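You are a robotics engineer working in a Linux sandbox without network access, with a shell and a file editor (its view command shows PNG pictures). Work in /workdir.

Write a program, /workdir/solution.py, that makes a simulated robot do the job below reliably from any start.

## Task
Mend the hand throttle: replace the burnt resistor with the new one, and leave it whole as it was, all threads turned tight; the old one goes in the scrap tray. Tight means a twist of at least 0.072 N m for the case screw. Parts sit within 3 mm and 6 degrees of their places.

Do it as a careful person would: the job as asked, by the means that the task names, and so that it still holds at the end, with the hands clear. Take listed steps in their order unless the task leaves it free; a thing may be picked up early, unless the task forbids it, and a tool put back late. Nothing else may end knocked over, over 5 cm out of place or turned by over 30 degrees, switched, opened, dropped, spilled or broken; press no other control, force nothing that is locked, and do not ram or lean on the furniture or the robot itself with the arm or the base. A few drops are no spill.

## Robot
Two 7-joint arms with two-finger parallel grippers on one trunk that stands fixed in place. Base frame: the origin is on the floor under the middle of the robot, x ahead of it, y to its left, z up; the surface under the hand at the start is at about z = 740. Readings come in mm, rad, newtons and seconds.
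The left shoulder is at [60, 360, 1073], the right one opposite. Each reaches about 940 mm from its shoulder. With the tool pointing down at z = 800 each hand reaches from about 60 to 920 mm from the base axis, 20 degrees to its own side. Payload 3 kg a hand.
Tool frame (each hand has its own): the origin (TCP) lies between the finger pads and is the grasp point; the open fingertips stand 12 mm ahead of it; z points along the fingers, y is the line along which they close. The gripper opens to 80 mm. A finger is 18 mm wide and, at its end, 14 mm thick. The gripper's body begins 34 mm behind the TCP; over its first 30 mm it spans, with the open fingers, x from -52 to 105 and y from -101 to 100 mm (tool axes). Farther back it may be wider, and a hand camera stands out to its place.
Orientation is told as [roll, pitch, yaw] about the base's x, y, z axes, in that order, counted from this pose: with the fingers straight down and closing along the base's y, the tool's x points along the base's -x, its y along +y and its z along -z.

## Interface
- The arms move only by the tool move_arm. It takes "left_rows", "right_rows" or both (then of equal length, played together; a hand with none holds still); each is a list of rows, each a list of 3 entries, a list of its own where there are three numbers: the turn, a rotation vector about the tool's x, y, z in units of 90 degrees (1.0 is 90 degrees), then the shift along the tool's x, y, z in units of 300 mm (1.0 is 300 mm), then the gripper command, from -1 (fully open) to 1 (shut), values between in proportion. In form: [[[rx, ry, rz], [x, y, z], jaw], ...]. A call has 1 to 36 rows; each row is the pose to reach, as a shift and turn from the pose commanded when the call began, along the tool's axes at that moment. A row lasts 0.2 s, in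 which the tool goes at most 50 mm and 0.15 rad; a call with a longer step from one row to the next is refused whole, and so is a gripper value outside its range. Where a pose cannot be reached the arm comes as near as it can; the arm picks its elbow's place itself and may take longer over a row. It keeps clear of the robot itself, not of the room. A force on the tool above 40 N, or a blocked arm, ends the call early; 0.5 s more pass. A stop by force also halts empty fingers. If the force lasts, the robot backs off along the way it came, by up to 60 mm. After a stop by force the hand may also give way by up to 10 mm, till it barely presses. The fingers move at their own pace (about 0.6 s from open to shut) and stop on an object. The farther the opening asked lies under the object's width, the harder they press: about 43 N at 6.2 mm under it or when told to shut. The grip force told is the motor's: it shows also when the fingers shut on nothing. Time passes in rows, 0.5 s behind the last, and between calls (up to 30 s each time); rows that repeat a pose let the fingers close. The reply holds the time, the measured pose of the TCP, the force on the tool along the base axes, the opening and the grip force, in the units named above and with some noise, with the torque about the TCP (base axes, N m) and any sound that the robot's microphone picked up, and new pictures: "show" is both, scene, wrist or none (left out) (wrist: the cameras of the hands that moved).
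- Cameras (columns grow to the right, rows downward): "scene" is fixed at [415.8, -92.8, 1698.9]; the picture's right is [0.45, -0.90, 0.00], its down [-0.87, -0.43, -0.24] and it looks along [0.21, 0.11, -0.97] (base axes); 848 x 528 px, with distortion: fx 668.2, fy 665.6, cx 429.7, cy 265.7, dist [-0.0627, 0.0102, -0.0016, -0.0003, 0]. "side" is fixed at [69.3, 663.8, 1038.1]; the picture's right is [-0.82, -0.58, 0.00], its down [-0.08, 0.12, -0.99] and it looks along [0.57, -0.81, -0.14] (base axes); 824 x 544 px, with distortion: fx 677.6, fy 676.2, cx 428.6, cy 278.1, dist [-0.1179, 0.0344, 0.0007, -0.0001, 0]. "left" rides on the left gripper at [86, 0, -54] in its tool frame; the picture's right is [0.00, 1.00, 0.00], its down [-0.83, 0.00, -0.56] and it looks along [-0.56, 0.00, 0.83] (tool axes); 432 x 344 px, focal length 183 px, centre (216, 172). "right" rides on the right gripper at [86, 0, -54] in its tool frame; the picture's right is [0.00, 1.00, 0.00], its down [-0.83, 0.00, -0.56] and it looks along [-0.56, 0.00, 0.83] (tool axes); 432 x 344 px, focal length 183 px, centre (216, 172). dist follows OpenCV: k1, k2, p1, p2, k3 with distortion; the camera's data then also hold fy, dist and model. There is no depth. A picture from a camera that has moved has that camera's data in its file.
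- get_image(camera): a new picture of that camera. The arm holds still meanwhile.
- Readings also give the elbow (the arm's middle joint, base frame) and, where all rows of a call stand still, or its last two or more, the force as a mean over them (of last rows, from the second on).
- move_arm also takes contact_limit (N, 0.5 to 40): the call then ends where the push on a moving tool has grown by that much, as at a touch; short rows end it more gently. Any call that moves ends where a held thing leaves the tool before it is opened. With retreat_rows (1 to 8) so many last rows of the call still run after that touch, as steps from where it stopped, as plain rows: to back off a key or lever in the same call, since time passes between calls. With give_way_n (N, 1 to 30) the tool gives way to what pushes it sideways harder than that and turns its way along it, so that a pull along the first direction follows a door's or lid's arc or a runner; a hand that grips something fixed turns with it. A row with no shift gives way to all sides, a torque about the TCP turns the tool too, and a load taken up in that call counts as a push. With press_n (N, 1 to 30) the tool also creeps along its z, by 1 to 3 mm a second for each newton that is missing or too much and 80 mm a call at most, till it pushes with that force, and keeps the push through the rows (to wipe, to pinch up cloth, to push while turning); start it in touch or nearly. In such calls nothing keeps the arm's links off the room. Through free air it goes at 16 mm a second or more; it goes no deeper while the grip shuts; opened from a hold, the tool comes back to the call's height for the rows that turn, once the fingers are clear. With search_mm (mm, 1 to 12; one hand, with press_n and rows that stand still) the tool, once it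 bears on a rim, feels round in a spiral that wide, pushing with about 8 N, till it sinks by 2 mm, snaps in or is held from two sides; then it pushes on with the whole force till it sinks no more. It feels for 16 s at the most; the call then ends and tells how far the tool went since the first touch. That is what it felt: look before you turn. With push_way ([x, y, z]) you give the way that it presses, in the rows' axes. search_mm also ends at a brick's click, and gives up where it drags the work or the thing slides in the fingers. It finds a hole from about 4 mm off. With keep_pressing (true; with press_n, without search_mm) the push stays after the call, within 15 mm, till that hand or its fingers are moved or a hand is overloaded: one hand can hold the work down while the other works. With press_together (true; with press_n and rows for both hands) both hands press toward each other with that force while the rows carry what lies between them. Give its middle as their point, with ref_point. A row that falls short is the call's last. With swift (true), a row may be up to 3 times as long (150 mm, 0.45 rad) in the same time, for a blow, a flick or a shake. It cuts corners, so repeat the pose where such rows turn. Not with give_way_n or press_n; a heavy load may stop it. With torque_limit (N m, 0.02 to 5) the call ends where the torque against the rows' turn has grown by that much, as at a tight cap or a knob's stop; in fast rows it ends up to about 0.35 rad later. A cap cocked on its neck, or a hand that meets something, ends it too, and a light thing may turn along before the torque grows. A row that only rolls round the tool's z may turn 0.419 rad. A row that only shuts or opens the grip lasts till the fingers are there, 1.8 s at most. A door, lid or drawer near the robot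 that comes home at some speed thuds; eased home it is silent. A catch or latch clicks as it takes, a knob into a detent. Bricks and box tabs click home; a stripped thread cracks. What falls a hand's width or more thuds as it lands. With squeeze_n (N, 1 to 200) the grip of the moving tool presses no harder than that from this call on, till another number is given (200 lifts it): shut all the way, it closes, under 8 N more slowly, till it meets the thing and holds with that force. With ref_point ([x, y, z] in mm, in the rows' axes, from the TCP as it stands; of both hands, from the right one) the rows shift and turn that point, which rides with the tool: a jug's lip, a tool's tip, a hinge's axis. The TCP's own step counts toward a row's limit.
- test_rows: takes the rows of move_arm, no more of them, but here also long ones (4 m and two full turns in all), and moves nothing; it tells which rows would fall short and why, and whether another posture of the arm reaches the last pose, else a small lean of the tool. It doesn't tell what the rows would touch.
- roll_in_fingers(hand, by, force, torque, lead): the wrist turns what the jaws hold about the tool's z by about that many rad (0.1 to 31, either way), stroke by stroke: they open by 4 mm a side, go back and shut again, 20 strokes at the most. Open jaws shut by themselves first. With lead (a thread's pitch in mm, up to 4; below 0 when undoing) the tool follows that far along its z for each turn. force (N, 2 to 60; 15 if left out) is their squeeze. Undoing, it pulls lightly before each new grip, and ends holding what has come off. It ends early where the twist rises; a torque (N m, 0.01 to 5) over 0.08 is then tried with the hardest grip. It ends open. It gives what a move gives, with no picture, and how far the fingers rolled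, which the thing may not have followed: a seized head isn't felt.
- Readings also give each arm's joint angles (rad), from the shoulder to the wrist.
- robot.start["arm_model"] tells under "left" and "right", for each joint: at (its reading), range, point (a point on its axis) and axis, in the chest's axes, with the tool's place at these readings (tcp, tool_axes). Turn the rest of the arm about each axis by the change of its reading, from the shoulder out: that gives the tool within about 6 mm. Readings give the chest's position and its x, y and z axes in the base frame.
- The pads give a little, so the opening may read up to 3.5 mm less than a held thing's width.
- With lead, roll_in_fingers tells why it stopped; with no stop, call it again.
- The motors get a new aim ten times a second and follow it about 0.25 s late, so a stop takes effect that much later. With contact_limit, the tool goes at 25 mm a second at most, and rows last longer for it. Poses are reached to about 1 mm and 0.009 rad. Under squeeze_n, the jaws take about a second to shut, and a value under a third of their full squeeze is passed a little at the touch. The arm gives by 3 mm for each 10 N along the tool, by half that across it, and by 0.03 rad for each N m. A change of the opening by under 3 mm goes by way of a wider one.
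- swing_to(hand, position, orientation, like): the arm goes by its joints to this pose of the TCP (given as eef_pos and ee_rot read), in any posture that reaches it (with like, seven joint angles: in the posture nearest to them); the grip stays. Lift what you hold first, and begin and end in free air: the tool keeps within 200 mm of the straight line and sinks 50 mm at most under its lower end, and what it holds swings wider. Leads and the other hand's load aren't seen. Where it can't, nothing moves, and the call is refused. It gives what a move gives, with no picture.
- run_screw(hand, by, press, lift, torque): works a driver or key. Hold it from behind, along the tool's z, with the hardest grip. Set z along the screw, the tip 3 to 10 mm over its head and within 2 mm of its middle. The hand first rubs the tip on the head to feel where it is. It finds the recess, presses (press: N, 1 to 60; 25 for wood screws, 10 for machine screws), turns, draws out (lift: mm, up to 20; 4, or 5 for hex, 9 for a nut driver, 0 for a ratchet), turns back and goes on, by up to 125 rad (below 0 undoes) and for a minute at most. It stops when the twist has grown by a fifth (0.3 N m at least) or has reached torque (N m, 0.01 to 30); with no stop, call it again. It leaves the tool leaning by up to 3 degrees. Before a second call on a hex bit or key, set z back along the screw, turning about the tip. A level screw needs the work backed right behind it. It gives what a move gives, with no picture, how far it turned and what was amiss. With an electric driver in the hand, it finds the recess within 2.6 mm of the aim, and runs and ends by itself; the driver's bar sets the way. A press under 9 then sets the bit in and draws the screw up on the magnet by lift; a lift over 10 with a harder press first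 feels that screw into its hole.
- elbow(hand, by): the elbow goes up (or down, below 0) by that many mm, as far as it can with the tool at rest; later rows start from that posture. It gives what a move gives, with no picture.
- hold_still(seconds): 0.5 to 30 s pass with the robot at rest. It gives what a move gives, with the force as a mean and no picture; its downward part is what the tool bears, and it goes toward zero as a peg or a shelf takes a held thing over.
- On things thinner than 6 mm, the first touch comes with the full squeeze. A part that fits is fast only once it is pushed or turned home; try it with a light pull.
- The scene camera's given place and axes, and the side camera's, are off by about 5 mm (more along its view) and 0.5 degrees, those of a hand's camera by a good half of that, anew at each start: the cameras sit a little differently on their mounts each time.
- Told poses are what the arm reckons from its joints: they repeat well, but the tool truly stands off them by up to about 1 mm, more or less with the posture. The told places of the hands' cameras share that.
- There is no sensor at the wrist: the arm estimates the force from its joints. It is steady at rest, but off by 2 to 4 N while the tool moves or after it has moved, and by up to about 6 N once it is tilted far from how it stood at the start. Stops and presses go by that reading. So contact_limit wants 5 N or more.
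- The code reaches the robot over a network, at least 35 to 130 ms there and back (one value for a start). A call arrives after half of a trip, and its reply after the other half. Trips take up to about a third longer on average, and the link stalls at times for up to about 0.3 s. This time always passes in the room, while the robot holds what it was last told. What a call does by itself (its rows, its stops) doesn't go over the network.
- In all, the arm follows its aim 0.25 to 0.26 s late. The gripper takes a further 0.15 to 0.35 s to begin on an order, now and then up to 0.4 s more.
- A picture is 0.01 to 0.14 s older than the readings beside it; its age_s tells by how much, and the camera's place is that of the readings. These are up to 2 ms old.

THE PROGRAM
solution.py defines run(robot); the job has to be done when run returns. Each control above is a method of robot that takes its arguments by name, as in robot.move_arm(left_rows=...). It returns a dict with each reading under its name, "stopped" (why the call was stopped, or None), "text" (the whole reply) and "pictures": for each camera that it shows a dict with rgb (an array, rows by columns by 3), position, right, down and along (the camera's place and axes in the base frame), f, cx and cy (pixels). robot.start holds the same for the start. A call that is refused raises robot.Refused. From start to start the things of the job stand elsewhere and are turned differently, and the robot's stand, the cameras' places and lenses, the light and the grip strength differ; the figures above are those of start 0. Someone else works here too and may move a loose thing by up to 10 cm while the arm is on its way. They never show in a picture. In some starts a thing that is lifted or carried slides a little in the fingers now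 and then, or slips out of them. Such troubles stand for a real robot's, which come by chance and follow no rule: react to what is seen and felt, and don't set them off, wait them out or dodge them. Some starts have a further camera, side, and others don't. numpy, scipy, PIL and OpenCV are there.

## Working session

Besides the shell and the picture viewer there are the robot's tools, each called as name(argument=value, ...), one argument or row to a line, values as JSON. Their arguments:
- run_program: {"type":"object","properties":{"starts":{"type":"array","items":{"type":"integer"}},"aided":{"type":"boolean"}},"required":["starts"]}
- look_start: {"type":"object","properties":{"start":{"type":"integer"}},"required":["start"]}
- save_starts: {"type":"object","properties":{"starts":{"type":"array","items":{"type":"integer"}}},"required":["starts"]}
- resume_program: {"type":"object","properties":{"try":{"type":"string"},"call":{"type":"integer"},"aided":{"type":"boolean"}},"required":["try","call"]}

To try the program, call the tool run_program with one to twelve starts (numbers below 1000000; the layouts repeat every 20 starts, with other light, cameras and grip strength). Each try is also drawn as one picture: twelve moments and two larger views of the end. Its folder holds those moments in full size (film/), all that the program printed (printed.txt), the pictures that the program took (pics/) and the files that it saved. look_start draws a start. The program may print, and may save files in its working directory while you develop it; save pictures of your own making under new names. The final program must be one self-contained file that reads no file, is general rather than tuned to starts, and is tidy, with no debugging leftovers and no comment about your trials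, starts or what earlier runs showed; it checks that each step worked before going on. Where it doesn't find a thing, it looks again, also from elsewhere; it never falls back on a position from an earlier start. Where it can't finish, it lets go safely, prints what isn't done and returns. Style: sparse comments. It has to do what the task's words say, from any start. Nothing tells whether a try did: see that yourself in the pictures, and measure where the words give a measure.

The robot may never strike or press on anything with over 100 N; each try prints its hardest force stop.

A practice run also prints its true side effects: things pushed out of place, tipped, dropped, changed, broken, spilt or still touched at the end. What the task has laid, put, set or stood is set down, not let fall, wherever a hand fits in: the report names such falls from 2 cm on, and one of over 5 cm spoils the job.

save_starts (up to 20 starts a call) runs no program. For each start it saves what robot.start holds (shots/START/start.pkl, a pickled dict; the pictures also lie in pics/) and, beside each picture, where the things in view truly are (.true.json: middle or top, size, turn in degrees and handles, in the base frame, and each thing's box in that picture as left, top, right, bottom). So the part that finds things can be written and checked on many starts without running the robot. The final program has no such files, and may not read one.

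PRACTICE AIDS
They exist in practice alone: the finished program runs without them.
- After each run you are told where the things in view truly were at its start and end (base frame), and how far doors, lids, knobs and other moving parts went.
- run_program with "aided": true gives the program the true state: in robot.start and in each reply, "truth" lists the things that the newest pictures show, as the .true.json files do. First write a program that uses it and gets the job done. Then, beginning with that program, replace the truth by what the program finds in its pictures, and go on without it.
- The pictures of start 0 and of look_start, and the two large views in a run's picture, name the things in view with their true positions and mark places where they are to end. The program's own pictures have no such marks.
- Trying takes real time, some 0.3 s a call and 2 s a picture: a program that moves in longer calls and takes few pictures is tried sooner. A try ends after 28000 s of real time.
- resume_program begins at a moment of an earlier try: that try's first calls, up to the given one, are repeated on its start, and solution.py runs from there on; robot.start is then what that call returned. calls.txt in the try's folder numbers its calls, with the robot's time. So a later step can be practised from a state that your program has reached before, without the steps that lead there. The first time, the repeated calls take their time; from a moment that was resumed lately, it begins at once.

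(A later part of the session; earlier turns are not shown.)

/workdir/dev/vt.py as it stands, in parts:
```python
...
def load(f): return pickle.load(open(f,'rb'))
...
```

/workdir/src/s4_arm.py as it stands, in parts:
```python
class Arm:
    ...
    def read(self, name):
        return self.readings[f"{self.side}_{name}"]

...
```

```bash
cd /workdir; cat > dev/moved.py <<'E'
import pickle,sys,re,numpy as np
for run in sys.argv[1:]:
    V=pickle.load(open(f'/workdir/runs/{run}/views.pkl','rb')); log=open(f'/workdir/runs/{run}/log.txt').read()
    busy=[(int(m[2]),m[1]) for m in re.finditer(r'= pick (\w+).*#(\d+)',log)]
    rel=[int(m[1]) for m in re.finditer(r'#(\d+) \S+ . \S*go<let_go',log)]
    last={}; out=[]
    for d in V:
        for t in d['truth']:
            n=t['name']
            if n in('case screw',) or 'centre' not in t or 'inside' in n: continue
            c=np.array(t['centre'][:2])
            key={'wiper trigger':'trigger','throttle cover':'cover','new resistor':'new','burnt resistor':'burnt'}.get(n)
            if n in last and np.linalg.norm(c-last[n][1])>12:
                n0=last[n][0]; held=False
                for p,k in busy:
                    e=min([r for r in rel if r>p]+[9999])
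                    if k==key and p<d['n'] and e>n0: held=True
                if n=='stubby screwdriver' and 'driver' in d['who']+' '.join(x['who'] for x in V if x['n']==n0): held=True
                if not held: out.append(f"{n.split()[0] if 'resistor' in n else n.split()[-1]} #{n0}-{d['n']} {last[n][1].astype(int)}->{c.astype(int)}")
            last[n]=(d['n'],c)
    if out: print(run,'; '.join(out))
E
python3 dev/moved.py $(cd runs; ls -d 018* 019* 021* 023_start2[468] 023_start37) | cut -c1-300; python3 - <<'E'
import json,glob
for s in range(20):
    f=glob.glob(f'/workdir/shots/{s}/**/*scene*.true.json',recursive=True)[0]; T=json.load(open(f)); T=T if isinstance(T,list) else T.get('things',T)
    d={t['name']:t for t in T}; c=d['throttle cover']['centre'] if 'throttle cover' in d else None
    print(s,[c[0]-15,c[1]+4],{k.split()[0]:(round(d[k]['centre'][0]-c[0]+15),round(d[k]['centre'][1]-c[1]-4)) for k in('new resistor','scrap tray','stubby screwdriver') if k in d})
E
```

```text
018_start1 trigger #211-213 [537  68]->[527  57]; cover #211-213 [616 160]->[606 148]; burnt #211-213 [ 608 -208]->[ 599 -220]; case #211-213 [598  20]->[585   8]; board #211-213 [590  25]->[578  12]; tray #211-213 [ 608 -213]->[ 597 -224]; screwdriver #211-213 [608 321]->[598 308]
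018_start2 tray #178-180 [ 530 -210]->[ 528 -122]
018_start6 tray #183-185 [ 731 -310]->[ 743 -211]
018_start7 new #119-121 [570 -50]->[592  35]; trigger #119-121 [677  91]->[697 186]; burnt #119-121 [712  76]->[722 156]; case #119-121 [650  71]->[665 179]; board #119-121 [641  75]->[667 160]; screwdriver #119-121 [659 371]->[686 456]; tray #119-121 [ 631 -210]->[ 655 -125]
018_start8 trigger #233-235 [637 119]->[621  97]; cover #233-235 [716 211]->[701 187]; burnt #233-235 [ 680 -207]->[ 660 -230]; case #233-235 [699  70]->[680  47]; board #233-235 [690  75]->[673  52]; tray #233-235 [ 680 -210]->[ 659 -233]; screwdriver #233-235 [708 371]->[695 348]; screwdriver #290
019_start0 leaflet #235-237 [887  -9]->[899  -3]; trigger #291-293 [489 118]->[455 156]
019_start7 leaflet #247-249 [931   5]->[946  12]
021_start10 trigger #341-343 [478  91]->[496 246]; burnt #341-343 [513  75]->[536 250]; case #341-343 [452  72]->[483 217]
023_start37 new #418-420 [653 -14]->[676 -23]; trigger #418-420 [675 115]->[706 105]; cover #418-420 [766 209]->[801 193]; burnt #418-420 [ 750 -188]->[ 763 -202]; screwdriver #418-420 [763 370]->[810 348]; board #418-420 [740  74]->[768  60]; case #418-420 [749  69]->[777  55]; leaflet #418-420 [10
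0 [540.0, 74.0] {'new': (112, -95), 'scrap': (56, -241), 'stubby': (19, 297)}
1 [590.0, 25.0] {'new': (-44, -102), 'scrap': (18, -238), 'stubby': (18, 296)}
2 [540.0, 75.0] {'new': (37, -131), 'scrap': (-10, -285), 'stubby': (18, 296)}
3 [690.0, 25.0] {'new': (-74, -128), 'scrap': (64, -236), 'stubby': (18, 296)}
4 [640.0, 74.0] {'new': (-23, 117), 'scrap': (-10, -284), 'stubby': (19, 297)}
5 [640.0, 25.0] {'new': (-28, -186), 'scrap': (-10, -285), 'stubby': (18, 296)}
6 [740.0, -26.0] {'new': (111, -178), 'scrap': (-10, -284), 'stubby': (19, 297)}
7 [640.0, 74.0] {'new': (-71, -124), 'scrap': (-10, -284), 'stubby': (19, 297)}
8 [690.0, 74.0] {'new': (104, -225), 'scrap': (-10, -284), 'stubby': (19, 297)}
9 [640.0, 25.0] {'new': (54, -211), 'scrap': (-10, -285), 'stubby': (18, 296)}
10 [440.0, 75.0] {'new': (-38, 91), 'scrap': (-13, -193), 'stubby': (18, 296)}
11 [640.0, 75.0] {'new': (-51, 85), 'scrap': (3, -162), 'stubby': (18, 296)}
12 [590.0, 74.0] {'new': (38, 124), 'scrap': (-10, -284), 'stubby': (19, 297)}
13 [590.0, 25.0] {'new': (116, -132), 'scrap': (79, -245), 'stubby': (18, 296)}
14 [690.0, 25.0] {'new': (-63, -159), 'scrap': (-10, -285), 'stubby': (18, 296)}
15 [640.0, 75.0] {'new': (139, 27), 'scrap': (-10, -285), 'stubby': (18, 296)}
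16 [690.0, 75.0] {'new': (-37, -108), 'scrap': (-10, -285), 'stubby': (18, 296)}
17 [740.0, 74.0] {'new': (-87, -88), 'scrap': (-10, -284), 'stubby': (19, 297)}
18 [740.0, 24.0] {'new': (-126, -61), 'scrap': (-10, -284), 'stubby': (19, 297)}
19 [690.0, -25.0] {'new': (-26, -98), 'scrap': (18, -223), 'stubby': (18, 296)}
```

```bash
cd /workdir; wc -l src/*.py; cat src/s1_head.py src/s2_models.py
```

```text
  169 src/s1_head.py
   68 src/s2_models.py
  240 src/s3_view.py
  228 src/s4_arm.py
  193 src/s5_job.py
  233 src/s6_parts.py
  218 src/s7_screws.py
 1349 total
"""Mends the hand throttle: opens it, swaps the resistor, closes it and tightens its screws."""
from contextlib import suppress
from dataclasses import dataclass
from itertools import chain, product

import cv2
import numpy as np
from scipy.optimize import least_squares
from scipy.spatial.transform import Rotation

UP = np.array([0.0, 0.0, 1.0])
FINGERS_DOWN = np.diag([-1.0, 1.0, -1.0])


class Trouble(Exception):
    """A step that could not be done."""


class Miss(Trouble):
    """A move that went wrong and may be tried again."""


class Pose:
    """A rigid frame. Calling it maps points from that frame to its parent."""

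    def __init__(self, p=(0, 0, 0), R=None):
        self.p = np.array(p, float)
        self.R = np.eye(3) if R is None else np.array(R, float)

    def __call__(self, points):
        return np.asarray(points, float) @ self.R.T + self.p

    def __mul__(self, other):
        return Pose(self(other.p), self.R @ other.R)

    @property
    def inverse(self):
        return Pose(-self.p @ self.R, self.R.T)

    @property
    def yaw(self):
        return np.degrees(np.arctan2(self.R[1, 0], self.R[0, 0]))

    @property
    def lean(self):
        return np.degrees(np.arccos(min(1.0, abs(self.R[2, 2]))))

    def shifted(self, by):
        return Pose(self.p + by, self.R)

    def raised(self, by):
        return self.shifted(by * UP)

    def nudged(self, step):
        """Shifts (mm) and turns (degrees) along and about the frame's own axes."""
        return self * Pose(step[:3], turn(step[3:]))


def turn(degrees):
    return Rotation.from_rotvec(np.radians(degrees)).as_matrix()


def level(p, yaw=0.0):
    return Pose(p, turn(yaw * UP))


def downward(p, yaw=0.0, tilt=(0.0, 0.0)):
    """A tool pose with the fingers down, turned by yaw and then tilted about x and y."""
    return Pose(p, turn((*tilt, 0.0)) @ turn(yaw * UP) @ FINGERS_DOWN)


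def attitude(tool):
    """The two tilt angles and the yaw from which downward builds this tool pose."""
    axis = np.cross(-UP, tool.R[:, 2])
    tilt = axis * tool.lean / max(length(axis), 1e-9)
    return np.array([tilt[0], tilt[1], Pose(R=turn(tilt).T @ tool.R @ FINGERS_DOWN).yaw])


def wrap(degrees, period=360):
    return (degrees + period / 2) % period - period / 2


def length(vector):
    return float(np.linalg.norm(vector))


def near(pose, others):
    return any(length((pose.p - other.p)[:2]) < 12 for other in others)


def circle(x, y, radius, corners=20):
    angles = np.arange(corners) * 2 * np.pi / corners
    return np.column_stack([x + radius * np.cos(angles), y + radius * np.sin(angles)])


def slot(start, end, radius):
    return np.vstack([circle(*start, radius, 12), circle(*end, radius, 12)])


def rectangle(x0, x1, y0, y1):
    return np.array([(x0, y0), (x1, y0), (x1, y1), (x0, y1)], float)


def rounded(x, y, radius):
    return np.vstack([circle(a * (x - radius), b * (y - radius), radius, 16) for a, b in product((-1, 1), repeat=2)])


def prism(outline, *heights):
    return np.array([(x, y, z) for z in heights for x, y in outline], float)


def lathe(*rings):
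    """A round piece, from its (height, radius) pairs."""
    return np.vstack([prism(circle(0, 0, radius), z) for z, radius in rings])


def rod(x0, x1, radius):
    return lathe((x0, radius), (x1, radius))[:, [2, 0, 1]]


def rim(outline, z, step=3.0):
    """Points along a closed outline."""
    sides = [np.linspace(a, b, int(length(np.subtract(b, a)) / step) + 2) for a, b in zip(outline, np.roll(outline, -1, 0))]
    return prism(np.vstack(sides), z)


@dataclass(eq=False)
class Grip:
    """Where the tool is when it holds a part, and how wide the part is there."""
    tool: Pose
    width: float
    fitting: bool = True


@dataclass(eq=False)
class Part:
    """A thing's shape as convex pieces with their colours, and how it lies, is gripped and is fitted."""
    name: str
    pieces: list
    rest: float = 0.0
    period: float = 360
    slack: tuple = (20, 20, 20, 30, 30, 30)
    grips: tuple = ()
    home: Pose = None
    probes: tuple = ()
    heights: tuple = (0,)
    viewing_height: float = 70

    def __post_init__(self):
        self.corners = np.vstack([corners for corners, _ in self.pieces])
        self.middle = (self.corners.min(0) + self.corners.max(0)) / 2

    def flat(self, pose):
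        return level((*pose.p[:2], self.rest), pose.yaw)

    def swollen(self, pose):
        return np.vstack([pose(self.corners) + step for step in product((-1.5, 1.5), repeat=3)])

    def lies_on_board(self, pose):
        return abs(pose.p[2] - self.rest) < 0.1 and pose.lean < 0.1

    def in_hand(self, tool, pose):
        """The part's pose in the tool's frame. A rod's top is taken to be the side that faces the palm."""
        held = tool.inverse * pose
        if self.period == 180:
            axis = held.R[:, 0]
            side = np.cross(axis, UP) / length(axis[:2])
            held.R = np.column_stack([axis, side, np.cross(axis, side)])
        return held


# Lengths are in mm and heights count from the top of the work board.
BOARD_TOP = 746.0
TIP = 12.0
CARRY = 31.0
MARGIN = 7.5
FINGER = (prism(rectangle(-10, 10, -1, 15), -9, TIP),
          np.vstack([prism(rectangle(-11, 11, 5, 17), -2), prism(rectangle(-14, 14, 12, 32), -36)]))
PALM = prism(rectangle(-52, 105, -101, 100), -34)
MOUNT_SPREAD = (3, 3, 4, 0.4, 0.4, 0.4)
CALIBRATION_VIEWS = ((-170, 85, 10, 50), (-90, 75, 45, -40), (50, 110, 0, -60), (0, 85, 25, 0))

# The throttle's own frame: x from the handle to the head, y to the trigger's side.
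OUTLINES = ([(27, -44.6), (83.1, -46.1), (91.3, -38), (91.3, 37.3), (83.3, 45.5), (29.2, 45.5), (25.8, 42.3), (25.4, -4.2)],
            [(27, -44.6), (25.4, -4.2), (-52.2, -16.5), (-60.3, -24.7), (-60.3, -48.2), (-50.8, -55.1)])
WORK_AREA = rectangle(-190, 190, -440, 440)
OUTLINE = np.array(OUTLINES[0] + OUTLINES[1][2:])
SEAM, COVER_TOP, HEAD_TOP = 13.0, 29.0, 33.0
SCREWS = ((37.5, 35.8), (-36.4, -33.2))
PITCH, THREAD = 0.8, 5.0
TWIST = 0.10
FIRM_GRIP = 28.0
PIVOT = level((38.3, 11.7, 3.0), -2.0)
SEAT = level((71.5, 0.0, 13.6), 90.0)
STOP_TOP = 17.0
CASE_TOPS = np.vstack([rim(OUTLINE, SEAM), *(prism(circle(*place, 6.5), 23) for place in SCREWS),
                       prism(circle(*PIVOT.p[:2], 2), 22), *(rim(rectangle(65, 78, y - 1, y + 1), STOP_TOP) for y in (-27, 27)),
                       *(rim(rectangle(62, 81, y - 2.5, y + 2.5), 15) for y in (-21.5, 21.5))])
BLADE = ((-6, 0.5), (-20, 1.5), (-32.1, 5), (-41.3, 12.7))
BLADE_PINCH = downward((-39.5, 11.2, 12 + TIP), -40)


def shell(bottom, top):
    return [(prism(outline, bottom, top), "green") for outline in OUTLINES]


THROTTLE = Part("throttle", shell(0, COVER_TOP - 0.6))
CASE = Part("case", shell(0, SEAM) + [(rod(-72, -59, 5) + (0, -37.1, 7.2), "black")]
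            + [(prism(circle(*place, 6.5), 3, 23), None) for place in SCREWS])
COVER = Part("cover", shell(SEAM, COVER_TOP - 0.6), rest=-SEAM, home=Pose(), heights=(0, 13, 22), viewing_height=90,
             grips=(Grip(downward((-3, -28.6, COVER_TOP - 7.5 + TIP), 7.5), 38.6),),
             probes=[((*place, COVER_TOP), 15) for place in SCREWS])
TRIGGER = Part("trigger", [(lathe((0, 7.25), (22.4, 7.25)), "black")]
               + [(prism(slot(start, end, 3.15), 0.5, 17.5), "black") for start, end in zip(BLADE, BLADE[1:])]
               + [(prism(np.vstack([circle(5, -0.7, 3), circle(34.9, -5, 4)]), 20.2, 21.7), "copper")],
               home=PIVOT, heights=(0, 10), grips=(Grip(downward((-22, 2.3, 11.5 + TIP), 168.6), 6.2),),
               probes=[(PIVOT((0, 0, 22.4)), 0)])

BY_THE_ENDS = Grip(downward((0, 0, TIP - 0.5), 90), 49.0)
BY_THE_SIDES = tuple(Grip(downward((x, 0, TIP - 3)), 11.8, fitting=False) for x in (-3, 14, -14))
RESISTOR = dict(rest=6.4, period=180, slack=(20, 20, 20, 0, 30, 30), home=SEAT, heights=(0, 7, 15), probes=[(SEAT((0, 0, 6)), 0)])
NEW = Part("new resistor", [(rod(-21, 21, 5.9), "white"), (rod(-25, -21, 6.3), "warm"), (rod(21, 25, 6.3), "warm")],
           grips=(BY_THE_ENDS, *BY_THE_SIDES), **RESISTOR)
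BURNT = Part("burnt resistor", [(rod(-25, -8, 6.1), "brown"), (rod(8, 25, 6.1), "brown"), (rod(-8, 8, 6.1), "black")],
             grips=(*BY_THE_SIDES, BY_THE_ENDS), **RESISTOR)

TRAY = Part("scrap tray", [(np.vstack([prism(rounded(51, 38, 6), 0), prism(rounded(54.8, 42, 8), 20.2)]), "red")],
            period=180, slack=(20, 20, 0, 0, 0, 30), viewing_height=100)
TRAY_FLOOR = 4.0

# The screwdriver's frame has its origin at the tip.
DRIVER = Part("screwdriver", [(lathe((80, 16.5), (90, 16.5), (95, 12), (97, 6)), "yellow"),
                              (lathe((49, 10), (64, 15), (80, 16.5)), "black")], period=1)
DRIVER_TIP = [(lathe((0, 1), (3, 2.5), (12, 2.5)), "black"), (lathe((12, 2.5), (42, 2.5)), None)]
DRIVER_GRIP = Grip(downward((0, 0, 74)), 32.0)
BLOCK_TOP = 35.0
BLOCK_HOLE = [(lathe((BLOCK_TOP, 3.3)), "dark")]
```

```bash
cd /workdir; cat src/s3_view.py src/s4_arm.py
```

```text
def ramp(values, low, high):
    return np.clip((values - low) / (high - low), 0, 1).astype(np.float32)


def sample(image, pixels):
    pixels = np.nan_to_num(pixels).clip(-9999, 9999).astype(np.float32)
    return cv2.remap(image, pixels[..., 0], pixels[..., 1], cv2.INTER_LINEAR)


def paint(mask, pixels, value=1):
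    hull = cv2.convexHull(np.round(pixels.clip(-9999, 9999) * 16).astype(np.int32))
    cv2.fillConvexPoly(mask, hull, value, shift=4)


class View:
    """A picture with its camera, and colours taken relative to the blue work board."""

    def __init__(self, picture, floor, trim=None, tool=None, opening=0.0):
        self.picture, self.tool = picture, tool
        self.trim = np.zeros(6) if trim is None else trim
        u, _, vt = np.linalg.svd(np.array([picture[k] for k in ("right", "down", "along")]).T)
        self.told = Pose(picture["position"], u @ vt).raised(-floor)
        rgb = picture["rgb"].astype(np.float32)
        self.clear = np.zeros(rgb.shape[:2], np.float32)
        self.clear[2:-2, 2:-2] = 1
        if tool is not None:
            self.clear[int(0.92 * len(rgb)):] = 0
            self.hide([tool((piece + (0, opening / 2, 0)) * (1, side, 1)) for side in (-1, 1) for piece in FINGER])
        red, green, blue = rgb.transpose(2, 0, 1)
        board = (blue > 1.04 * red) & (green > 1.04 * red) & (green < 1.12 * blue) & (green > 80) & (self.clear > 0)
        self.rgb = rgb / (np.median(rgb[board], 0) if board.sum() > 500 else np.float32((140, 165, 180)))
        self.maps = {}

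    def hide(self, pieces):
        for points in pieces:
            paint(self.clear, self.project(points), 0)

    def camera(self, trim=None):
        return self.told.nudged(self.trim if trim is None else trim)

    def project(self, points, trim=None):
        seen = self.camera(trim).inverse(points)
        depth = np.maximum(seen[..., 2], 1.0)
        x, y = seen[..., 0] / depth, seen[..., 1] / depth
        lens = self.picture
        if lens.get("dist") is not None:
            k1, k2, p1, p2, k3 = lens["dist"]
            r2 = np.minimum(x * x + y * y, 1.0)
            scale = 1 + r2 * (k1 + r2 * (k2 + r2 * k3))
            x, y = (x * scale + 2 * p1 * x * y + p2 * (r2 + 2 * x * x),
                    y * scale + 2 * p2 * x * y + p1 * (r2 + 2 * y * y))
        return np.stack([lens["cx"] + lens["f"] * x, lens["cy"] + lens.get("fy", lens["f"]) * y], -1)

    def colour(self, name):
        """How much each pixel looks like the named material, from 0 to 1."""
        if not self.maps:
            red, green, blue = cv2.GaussianBlur(self.rgb, (0, 0), 0.6).transpose(2, 0, 1)
            light = (red + green + blue) / 3
            warmth = (red - blue) / (light + 0.08)
            greenness = (green - np.maximum(red, blue)) / (light + 0.08)
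            redness = (red - 2 * green + blue) / (light + 0.08)
            plain = ramp(greenness, 0.3, 0.05)
            dull = plain * ramp(redness, 0.6, 0.3)
            self.maps = {
                "green": 1 - plain,
                "red": ramp(redness, 0.6, 1.1),
                "black": ramp(light, 0.55, 0.3) * dull,
                "warm": ramp(warmth, 0.1, 0.4) * plain,
                "white": ramp(warmth, 0.08, 0.2) * ramp(warmth, 0.8, 0.6) * ramp(light, 0.5, 0.75),
                "copper": ramp(warmth, 0.1, 0.25) * ramp(light, 0.45, 0.7) * plain,
                "brown": ramp(warmth, 0.15, 0.35) * ramp(light, 1.0, 0.7) * dull,
                "yellow": ramp(warmth, 0.35, 0.55) * ramp(redness, -0.02, -0.12) * plain,
                "dark": ramp(light, 0.8, 0.3),
                "board": ramp(warmth, 0.25, 0.12) * plain * ramp(light, 0.15, 0.3),
            }
        return self.maps[name]


def silhouette(view, model, pose):
    """Points on the visible outline of a model's convex pieces, with pixels, outward normals and colours."""
    hulls, found = [], []
    for corners, _ in model:
        pixels = view.project(pose(corners))
        order = cv2.convexHull(pixels.astype(np.float32), returnPoints=False)[:, 0]
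        edges = np.roll(pixels[order], -1, 0) - pixels[order]
        spans = np.linalg.norm(edges, axis=1) + 1e-9
        normals = edges[:, ::-1] * (1, -1) / spans[:, None]
        normals *= np.sign(np.sum(normals * (pixels[order] - pixels.mean(0))))
        hulls.append((corners[order], pixels[order], spans, normals))
    for k, (corners, _, spans, normals) in enumerate(hulls):
        if model[k][1] is None:
            continue
        ends = np.cumsum(spans)
        marks = np.linspace(0, ends[-1], int(np.clip(ends[-1] / 3, 16, 200)), endpoint=False) + 0.01
        edge = np.searchsorted(ends, marks).clip(0, len(ends) - 1)
        left = (ends[edge] - marks)[:, None] / spans[edge, None]
        points = corners[edge] * left + np.roll(corners, -1, 0)[edge] * (1 - left)
        pixels, outward = view.project(pose(points)), normals[edge]
        keep = sample(view.clear, pixels + np.reshape([-3, 0, 3], (3, 1, 1)) * outward).min(0) > 0.9
        for other, (_, rim, _, rim_normals) in enumerate(hulls):
            if other != k:
                beyond = (pixels + 1.5 * outward) @ rim_normals.T - np.sum(rim * rim_normals, 1)
                keep &= beyond.max(1) > 0.5
        if keep.any():
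            found.append((points[keep], pixels[keep], outward[keep], model[k][1]))
    return found


def find_edges(view, pixels, normals, colour, reach):
    """For each outline pixel, how far outward the colour really ends and how clear that edge is."""
    offsets = np.arange(-2 * reach - 8, 2 * reach + 9) / 2
    line = pixels[:, None] + offsets[:, None] * normals[:, None]
    lines = [line + side * normals[:, None, ::-1] * (1, -1) for side in (-1, 0, 1)]
    strength = sum(sample(view.colour(colour), each) for each in lines) / 3
    step = cv2.filter2D(strength, -1, np.float32([[1, 1, 1, 1, 1, 0, -1, -1, -1, -1, -1]]) / 5)
    step *= cv2.erode(sample(view.clear, line), np.ones((1, 7), np.uint8))
    rough = (step * np.exp(-0.3 * (offsets / reach) ** 2) * (abs(offsets) <= reach)).argmax(1)
    rows = np.arange(len(pixels))
    rgb = sum(sample(view.rgb, each) for each in lines) / 3
    contrast = rgb[rows, (rough - 5).clip(0)] - rgb[rows, rough + 5]
    slope = -np.gradient(np.einsum("ijk,ik->ij", rgb, contrast), axis=1)
    slope = np.maximum(slope, 0) ** 3 * (abs(offsets - offsets[rough, None]) <= 2) + 1e-12
    return slope @ offsets / slope.sum(1), ramp(step[rows, rough], 0.15, 0.5)


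def fit(views, model, pose, slack=(5, 5, 0, 0, 0, 5), reach=(6, 3, 2), trim=None):
    """Fits a model's outline to pictures. Returns its pose and the share of the outline that matches.

    slack: how far the pose may be off along and about its own axes, 0 for fixed.
    trim: a camera's mounting error, to be fitted too and updated in place.
    """
    spread = np.concatenate([slack, np.zeros(6) if trim is None else MOUNT_SPREAD])
    free = np.flatnonzero(spread)
    state = np.concatenate([np.zeros(6), np.zeros(6) if trim is None else trim])
    match = 0.0
    for radius in reach:
        edges = []
        for view in views:
            for points, pixels, normals, colour in silhouette(view, model, pose.nudged(state[:6])):
                offsets, weights = find_edges(view, pixels, normals, colour, radius)
                edges.append((view, points, pixels + offsets[:, None] * normals, normals, weights))
        if sum(edge[4].sum() for edge in edges) < 5:
            return pose, 0.0
        weights = np.concatenate([edge[4] for edge in edges])

        def misses(values):
            state[free] = values
            placed, mount = pose.nudged(state[:6]), None if trim is None else state[6:]
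            return np.concatenate([np.sum((view.project(placed(points), mount) - seen) * normals, 1)
                                   for view, points, seen, normals, _ in edges])

        def cost(values):
            stray = 3 * values / spread[free]
            return np.concatenate([np.arcsinh(misses(values) * 5 / radius) * weights, stray * np.hypot(1, stray / 2)])

        solution = least_squares(cost, state[free].copy(), loss="soft_l1", max_nfev=20).x
        match = float(np.mean((abs(misses(solution)) < 1.2) & (weights > 0.3)))
        if trim is not None:
            trim[:] = state[6:]
    return pose.nudged(state[:6]), match


def best(fits):
    return max(fits, key=lambda each: each[1])


def inside(outline, points, margin=0.0):
    outline = np.float32(outline)
    return np.array([cv2.pointPolygonTest(outline, (float(x), float(y)), True) > -margin for x, y in points[:, :2]], bool)


def ground(centre, span, cell):
    """A square grid of points on the board."""
    steps = np.arange(-span, span + cell / 2, cell)
    x, y = np.meshgrid(centre[0] + steps, centre[1] + steps)
    return np.stack([x, y, np.zeros_like(x)], -1)


def from_above(view, points, colour, heights):
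    """A colour's strength over the points, at each of the heights."""
    pixels = [view.project(points + z * UP) for z in heights]
    return np.array([sample(view.colour(colour) * view.clear, each) for each in pixels])


def spot(view, part, centre, span, height=None, count=3):
    """Rough places of a part that lies level within span of the centre, the likeliest first."""
    radius = np.linalg.norm(part.corners[:, :2], axis=1).max()
    cell = float(np.clip(radius / 25, 1.5, 3))
    size = int((radius + 12) / cell)
    points = ground(centre, span, cell) + (part.rest if height is None else height) * UP
    shown = [(corners, colour, corners[:, 2].min() + np.ptp(corners[:, 2]) * np.array([0.15, 0.85]))
             for corners, colour in part.pieces if colour]
    layers = [from_above(view, points, colour, heights).min(0) for _, colour, heights in shown]
    around = 0.3 * from_above(view, points, "board", shown[0][2]).max(0) - layers[0]
    scores, yaws = np.full(points.shape[:2], -9.0), np.zeros(points.shape[:2])
    for yaw in np.arange(0, part.period, 7.5):
        masks = np.zeros((len(shown), 2 * size + 1, 2 * size + 1), np.float32)
        for mask, (corners, _, _) in zip(masks, shown):
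            paint(mask, level((0, 0, 0), yaw)(corners)[:, :2] / cell + size)
        distance = cv2.distanceTransform(np.uint8(masks.max(0) == 0), cv2.DIST_L2, 3) * cell
        ring = np.float32((distance > 4) & (distance < 11))
        score = cv2.filter2D(around, -1, ring / ring.sum(), borderType=cv2.BORDER_CONSTANT)
        for layer, mask in zip(layers, masks):
            score += cv2.filter2D(layer, -1, mask / masks.sum(), borderType=cv2.BORDER_CONSTANT)
        yaws[score > scores] = yaw
        scores = np.maximum(scores, score)
    places = []
    while len(places) < count and scores.max() > 0.45:
        at = np.unravel_index(scores.argmax(), scores.shape)
        places.append((level(points[at], yaws[at]), float(scores[at])))
        scores[np.linalg.norm(points - points[at], axis=-1) < max(20, radius / 2)] = -9
    return places


def bare_board(views, points, ignored=None):
    """Which points of a grid have nothing standing on them, but for the ignored convex piece."""
    bare = np.zeros(points.shape[:2], bool)
    for view in views:
        board = view.colour("board") * view.clear
        if ignored is not None:
            paint(board, view.project(ignored))
        bare |= np.min([sample(board, view.project(points + z * UP)) for z in (1, 14)], 0) > 0.5
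    return cv2.medianBlur(np.uint8(bare), 3)


def clearance(views, taken, span, ignored):
    """A function that tells how far points are from the taken patch and from anything else but bare board."""
    cell = 2.0
    points = ground(taken.mean(0), span, cell)
    bare = cv2.copyMakeBorder(bare_board(views, points, ignored)[1:-1, 1:-1], 1, 1, 1, 1, cv2.BORDER_CONSTANT)
    paint(bare, (taken - points[0, 0])[:, :2] / cell, 0)
    distance = cv2.distanceTransform(bare, cv2.DIST_L2, 5) * cell

    def at(places):
        index = np.round((places[..., :2] - points[0, 0, :2]) / cell).astype(int).clip(0, len(points) - 1)
        return distance[index[..., 1], index[..., 0]]

    return at


class Arm:
    """One arm with its camera. Heights count from the board as this arm has felt it."""

    def __init__(self, robot, readings, side):
        self.robot, self.readings, self.side = robot, readings, side
        self.sign = 1 if side == "left" else -1
        self.model = robot.start["arm_model"][side]
        self.floor = BOARD_TOP
        self.trim = np.zeros(6)
        self.aim = self.pose
        self.jaw = 1 - min(self.opening, 80) / 40
        self.load = self.held = None
        self.width = self.strength = 0.0

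    def read(self, name):
        return self.readings[f"{self.side}_{name}"]

    @property
    def opening(self):
        return self.read("opening")

    @property
    def pose(self):
        rotation = Rotation.from_euler("xyz", self.read("ee_rot")).as_matrix()
        return Pose(self.read("eef_pos"), rotation @ FINGERS_DOWN).raised(-self.floor)

    @property
    def shoulder(self):
        chest = Pose(self.readings["chest position"], np.transpose(self.readings["chest axes"]))
        return chest(self.model["point"][0]) - self.floor * UP

    def bearing(self, tool):
        return np.degrees(np.arctan2(*(tool.p - self.shoulder)[1::-1]))

    def winding(self, tool):
        """How far a tool pose turns the last joint from the middle of its range, in degrees."""
        return wrap(attitude(tool)[2] - self.bearing(tool) + self.sign * 52)

    def spare(self, tool):
        """By how many mm a tool pose is within reach."""
        axis = tool.R[:, 2]
        to_flange = tool.p - 207 * axis - self.shoulder
        along = to_flange @ axis
        return 719 - np.hypot(along, length(to_flange - along * axis) - 88)

    def reaches(self, tool):
        return self.spare(tool) > 8 and abs(self.winding(tool)) < 140

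    def within_reach(self, tool):
        """The pose drawn toward the shoulder as far as needed."""
        inward = (self.shoulder - tool.p) * (1, 1, 0)
        return tool.shifted(inward / length(inward) * 1.1 * max(0.0, 20 - self.spare(tool)))

    def roll_room(self):
        """How far the tool can still roll backward (below 0) and forward, in rad."""
        low, high = self.model["range"][6]
        angle = self.read("joint angles")[6]
        return sorted((self.sign * (angle - high + 0.15), self.sign * (angle - low - 0.15)))

    def call(self, name, **arguments):
        reply = getattr(self.robot, name)(**arguments)
        self.readings.update(reply)
        return reply["stopped"]

    def tool(self, name, **arguments):
        """Runs one of the robot's own routines with this hand."""
        stopped = self.call(name, hand=self.side, **arguments)
        self.aim = self.pose
        return stopped

    def play(self, rows, **options):
        """Plays rows of (turn in rad, shift in mm, jaw) and keeps track of the commanded pose."""
        scaled = [[(np.array(spin) * 2 / np.pi).tolist(), (np.array(shift) / 300).tolist(), float(jaw)]
                  for spin, shift, jaw in rows]
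        stopped = self.call("move_arm", **{f"{self.side}_rows": scaled}, **options)
        spin, shift, self.jaw = rows[-1]
        end = self.aim * Pose(shift, turn(np.degrees(spin)))
        if not stopped:
            self.aim = end
        elif "row's line" in stopped:
            way = (end.p - self.aim.p) / max(length(shift), 1e-6)
            self.aim = self.aim.shifted(way * ((self.pose.p - self.aim.p) @ way))
        else:
            self.aim = self.pose
        if self.load and not self.holds():
            raise Miss(f"the {self.load.name} slipped out of the fingers")
        return stopped

    def holds(self):
        return self.load is not None and self.opening > self.width - 3.5

    def move(self, *poses, pace=45, **options):
        """Goes through the poses in straight lines. Returns why it was stopped, if it was."""
        here = np.concatenate([self.aim.p, attitude(self.aim)])
        wound = self.bearing(self.aim) + self.sign * np.degrees(self.read("joint angles")[6])
        here[5] = wound + wrap(here[5] - wound)
        path = [here]
        for pose in poses:
            there = np.concatenate([pose.p, attitude(pose)])
            if abs(wrap(there[5] - path[-1][5])) < 20:
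                there[5] = path[-1][5] + wrap(there[5] - path[-1][5])
            else:
                there[5] = self.bearing(pose) - self.sign * 52 + self.winding(pose)
            change = there - path[-1]
            steps = int(max(length(change[:3]) / pace, length(change[3:]) / 8)) + 1
            path += list(path[-1] + np.outer(np.arange(1, steps + 1) / steps, change))
        while len(path) > 1:
            count = sum(np.cumprod([abs(state[5] - path[0][5]) < 165 for state in path[1:37]]))
            steps = [self.aim.inverse * downward(state[:3], state[5], state[3:5]) for state in path[1:count + 1]]
            stopped = self.play([(Rotation.from_matrix(step.R).as_rotvec(), step.p, self.jaw) for step in steps], **options)
            if stopped:
                return stopped
            path = path[count:]
        return None

    def go(self, *poses, pace=45):
        """A move through free air, which has to arrive."""
        stopped = self.move(*poses, pace=pace)
        miss = self.aim.inverse * self.pose
        share = 1.0 if length(miss.p) > 3 else 0.15
        self.aim = self.aim.nudged(share * np.concatenate([miss.p, Rotation.from_matrix(miss.R).as_rotvec(degrees=True)]))
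        if stopped:
            raise Miss(f"the {self.side} arm was stopped: {stopped}")

    def travel(self, target, height=60, pace=45):
        """Up, across at no less than the height, and down."""
        start = self.aim
        if not self.load and length((target.p - start.p)[:2]) > 260:
            height = max(height, 130)
        height = max(height, start.p[2], target.p[2])
        corners = [pose.raised(height - pose.p[2]) for pose in (start, target) if pose.p[2] < height - 1]
        self.go(*corners, target, pace=pace)

    def park(self):
        """Takes the hand out of the way, and there brings back the elbow, which creeps sideways in work."""
        place = downward(self.shoulder * (1, 1, 0) + (360, self.sign * 30, 250))
        if length(place.p - self.aim.p) < 20:
            return
        self.travel(place, 150)
        joints = list(self.read("joint angles"))
        if abs(joints[2]) > 0.1 and length(place.p - self.pose.p) < 20 and not self.load:
            bearing = float(np.radians(self.bearing(place)))
            joints[6] += bearing - joints[0] - joints[2]
            joints[0], joints[2], joints[4] = bearing, 0.0, 0.0
            with suppress(self.robot.Refused):
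                self.tool("swing_to", position=self.read("eef_pos"), orientation=self.read("ee_rot"), like=joints)

    def feel(self, target, expected=0.0):
        """Goes slowly to the target or a touch. Returns how far short of the target the tool is.

        A stop earlier than expected counts only if it comes twice at the same place.
        """
        way = (target.p - self.aim.p) / max(length(target.p - self.aim.p), 1e-6)
        short = np.inf
        for _ in range(5):
            before = short
            stopped = self.move(target, pace=2.2, contact_limit=6)
            short = (target.p - self.pose.p) @ way
            if not stopped or short < expected or before - short < 0.6:
                break
        return short

    def steer(self, target):
        """The target, set off against the sideways error that the arm shows at present."""
        return target.shifted(((self.aim.p - self.pose.p) * (1, 1, 0)).clip(-1, 1))

    def touch(self, target, doubt=3.0):
        """The height by which the fingertips meet something above (+) or below (-) the target."""
        self.go(target.raised(doubt + 2))
        short = self.feel(target.raised(-doubt - 3), expected=doubt + 4)
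        return short - doubt - 3

    def grip(self, opening, **options):
        self.play([((0, 0, 0), (0, 0, 0), 1 - opening / 40)], **options)

    def open_on_the_way(self, opening):
        self.jaw = 1 - opening / 40

    def roll(self, angle):
        steps = int(abs(angle) / 0.41) + 1
        return self.play([((0, 0, angle * k / steps), (0, 0, 0), self.jaw) for k in range(1, steps + 1)])

    def stroke(self, angle, sink, squeeze, back=True):
        """Shuts on a screw head, rolls and sinks with it, lets go and rolls back."""
        steps, loose = int(abs(angle) / 0.415) + 1, self.jaw
        rows = [((0, 0, angle * k / steps), (0, 0, sink * k / steps), 1) for k in (*range(steps + 1), steps)]
        rows += [((0, 0, angle * k / steps), (0, 0, sink), loose) for k in range(steps, -1 if back else steps - 1, -1)]
        return self.play(rows, squeeze_n=squeeze)

    def rock(self):
        """Shuts on a screw head, bears down a little, and rolls it forth and further back."""
        steps = (0, 1, 2, 3, 4, 4, *range(3, -4, -1))
        self.grip(0, squeeze_n=200)
        self.play([((0, 0, 0.41 * step), (0, 0, 1.0), 1) for step in steps])

    def pinch(self, tool, width, margin=MARGIN):
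        """Comes down on either side of a thing and shuts on it."""
        axis, self.width = tool.R[:, 2], width
        self.open_on_the_way(width + margin)
        self.travel(tool.shifted(-30 * axis), 55)
        self.go(tool.shifted(-15 * axis))
        if self.feel(self.steer(tool)) > 2.5:
            raise Miss("the fingers met something on their way down")
        self.grip(0, squeeze_n=200)
        if abs(self.opening - width) > 1.5 + 0.08 * width:
            raise Miss("the fingers did not close on what they should")
        self.width = self.opening
        self.strength = max(self.strength, self.read("grip_force"))

    def let_go(self, rise=25):
        """Opens a little and draws back along the fingers."""
        self.load = None
        if self.jaw == 1:
            self.grip(max(self.opening, self.width) + MARGIN)
        self.go(self.aim.shifted(-rise * self.aim.R[:, 2]), pace=10)

    def look(self):
        picture = self.robot.get_image(camera=self.side)["pictures"][self.side]
        return View(picture, self.floor, self.trim, self.pose, self.opening)

    def look_at(self, point, yaw=0.0, height=70, ahead=25, aside=0):
        """Takes a picture of a point from above, with the fingers out of its way."""
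        self.open_on_the_way(80)
        tool = downward((point[0], point[1], height), yaw) * Pose((-ahead, aside, 0))
        self.travel(self.within_reach(tool))
        return self.look()
```

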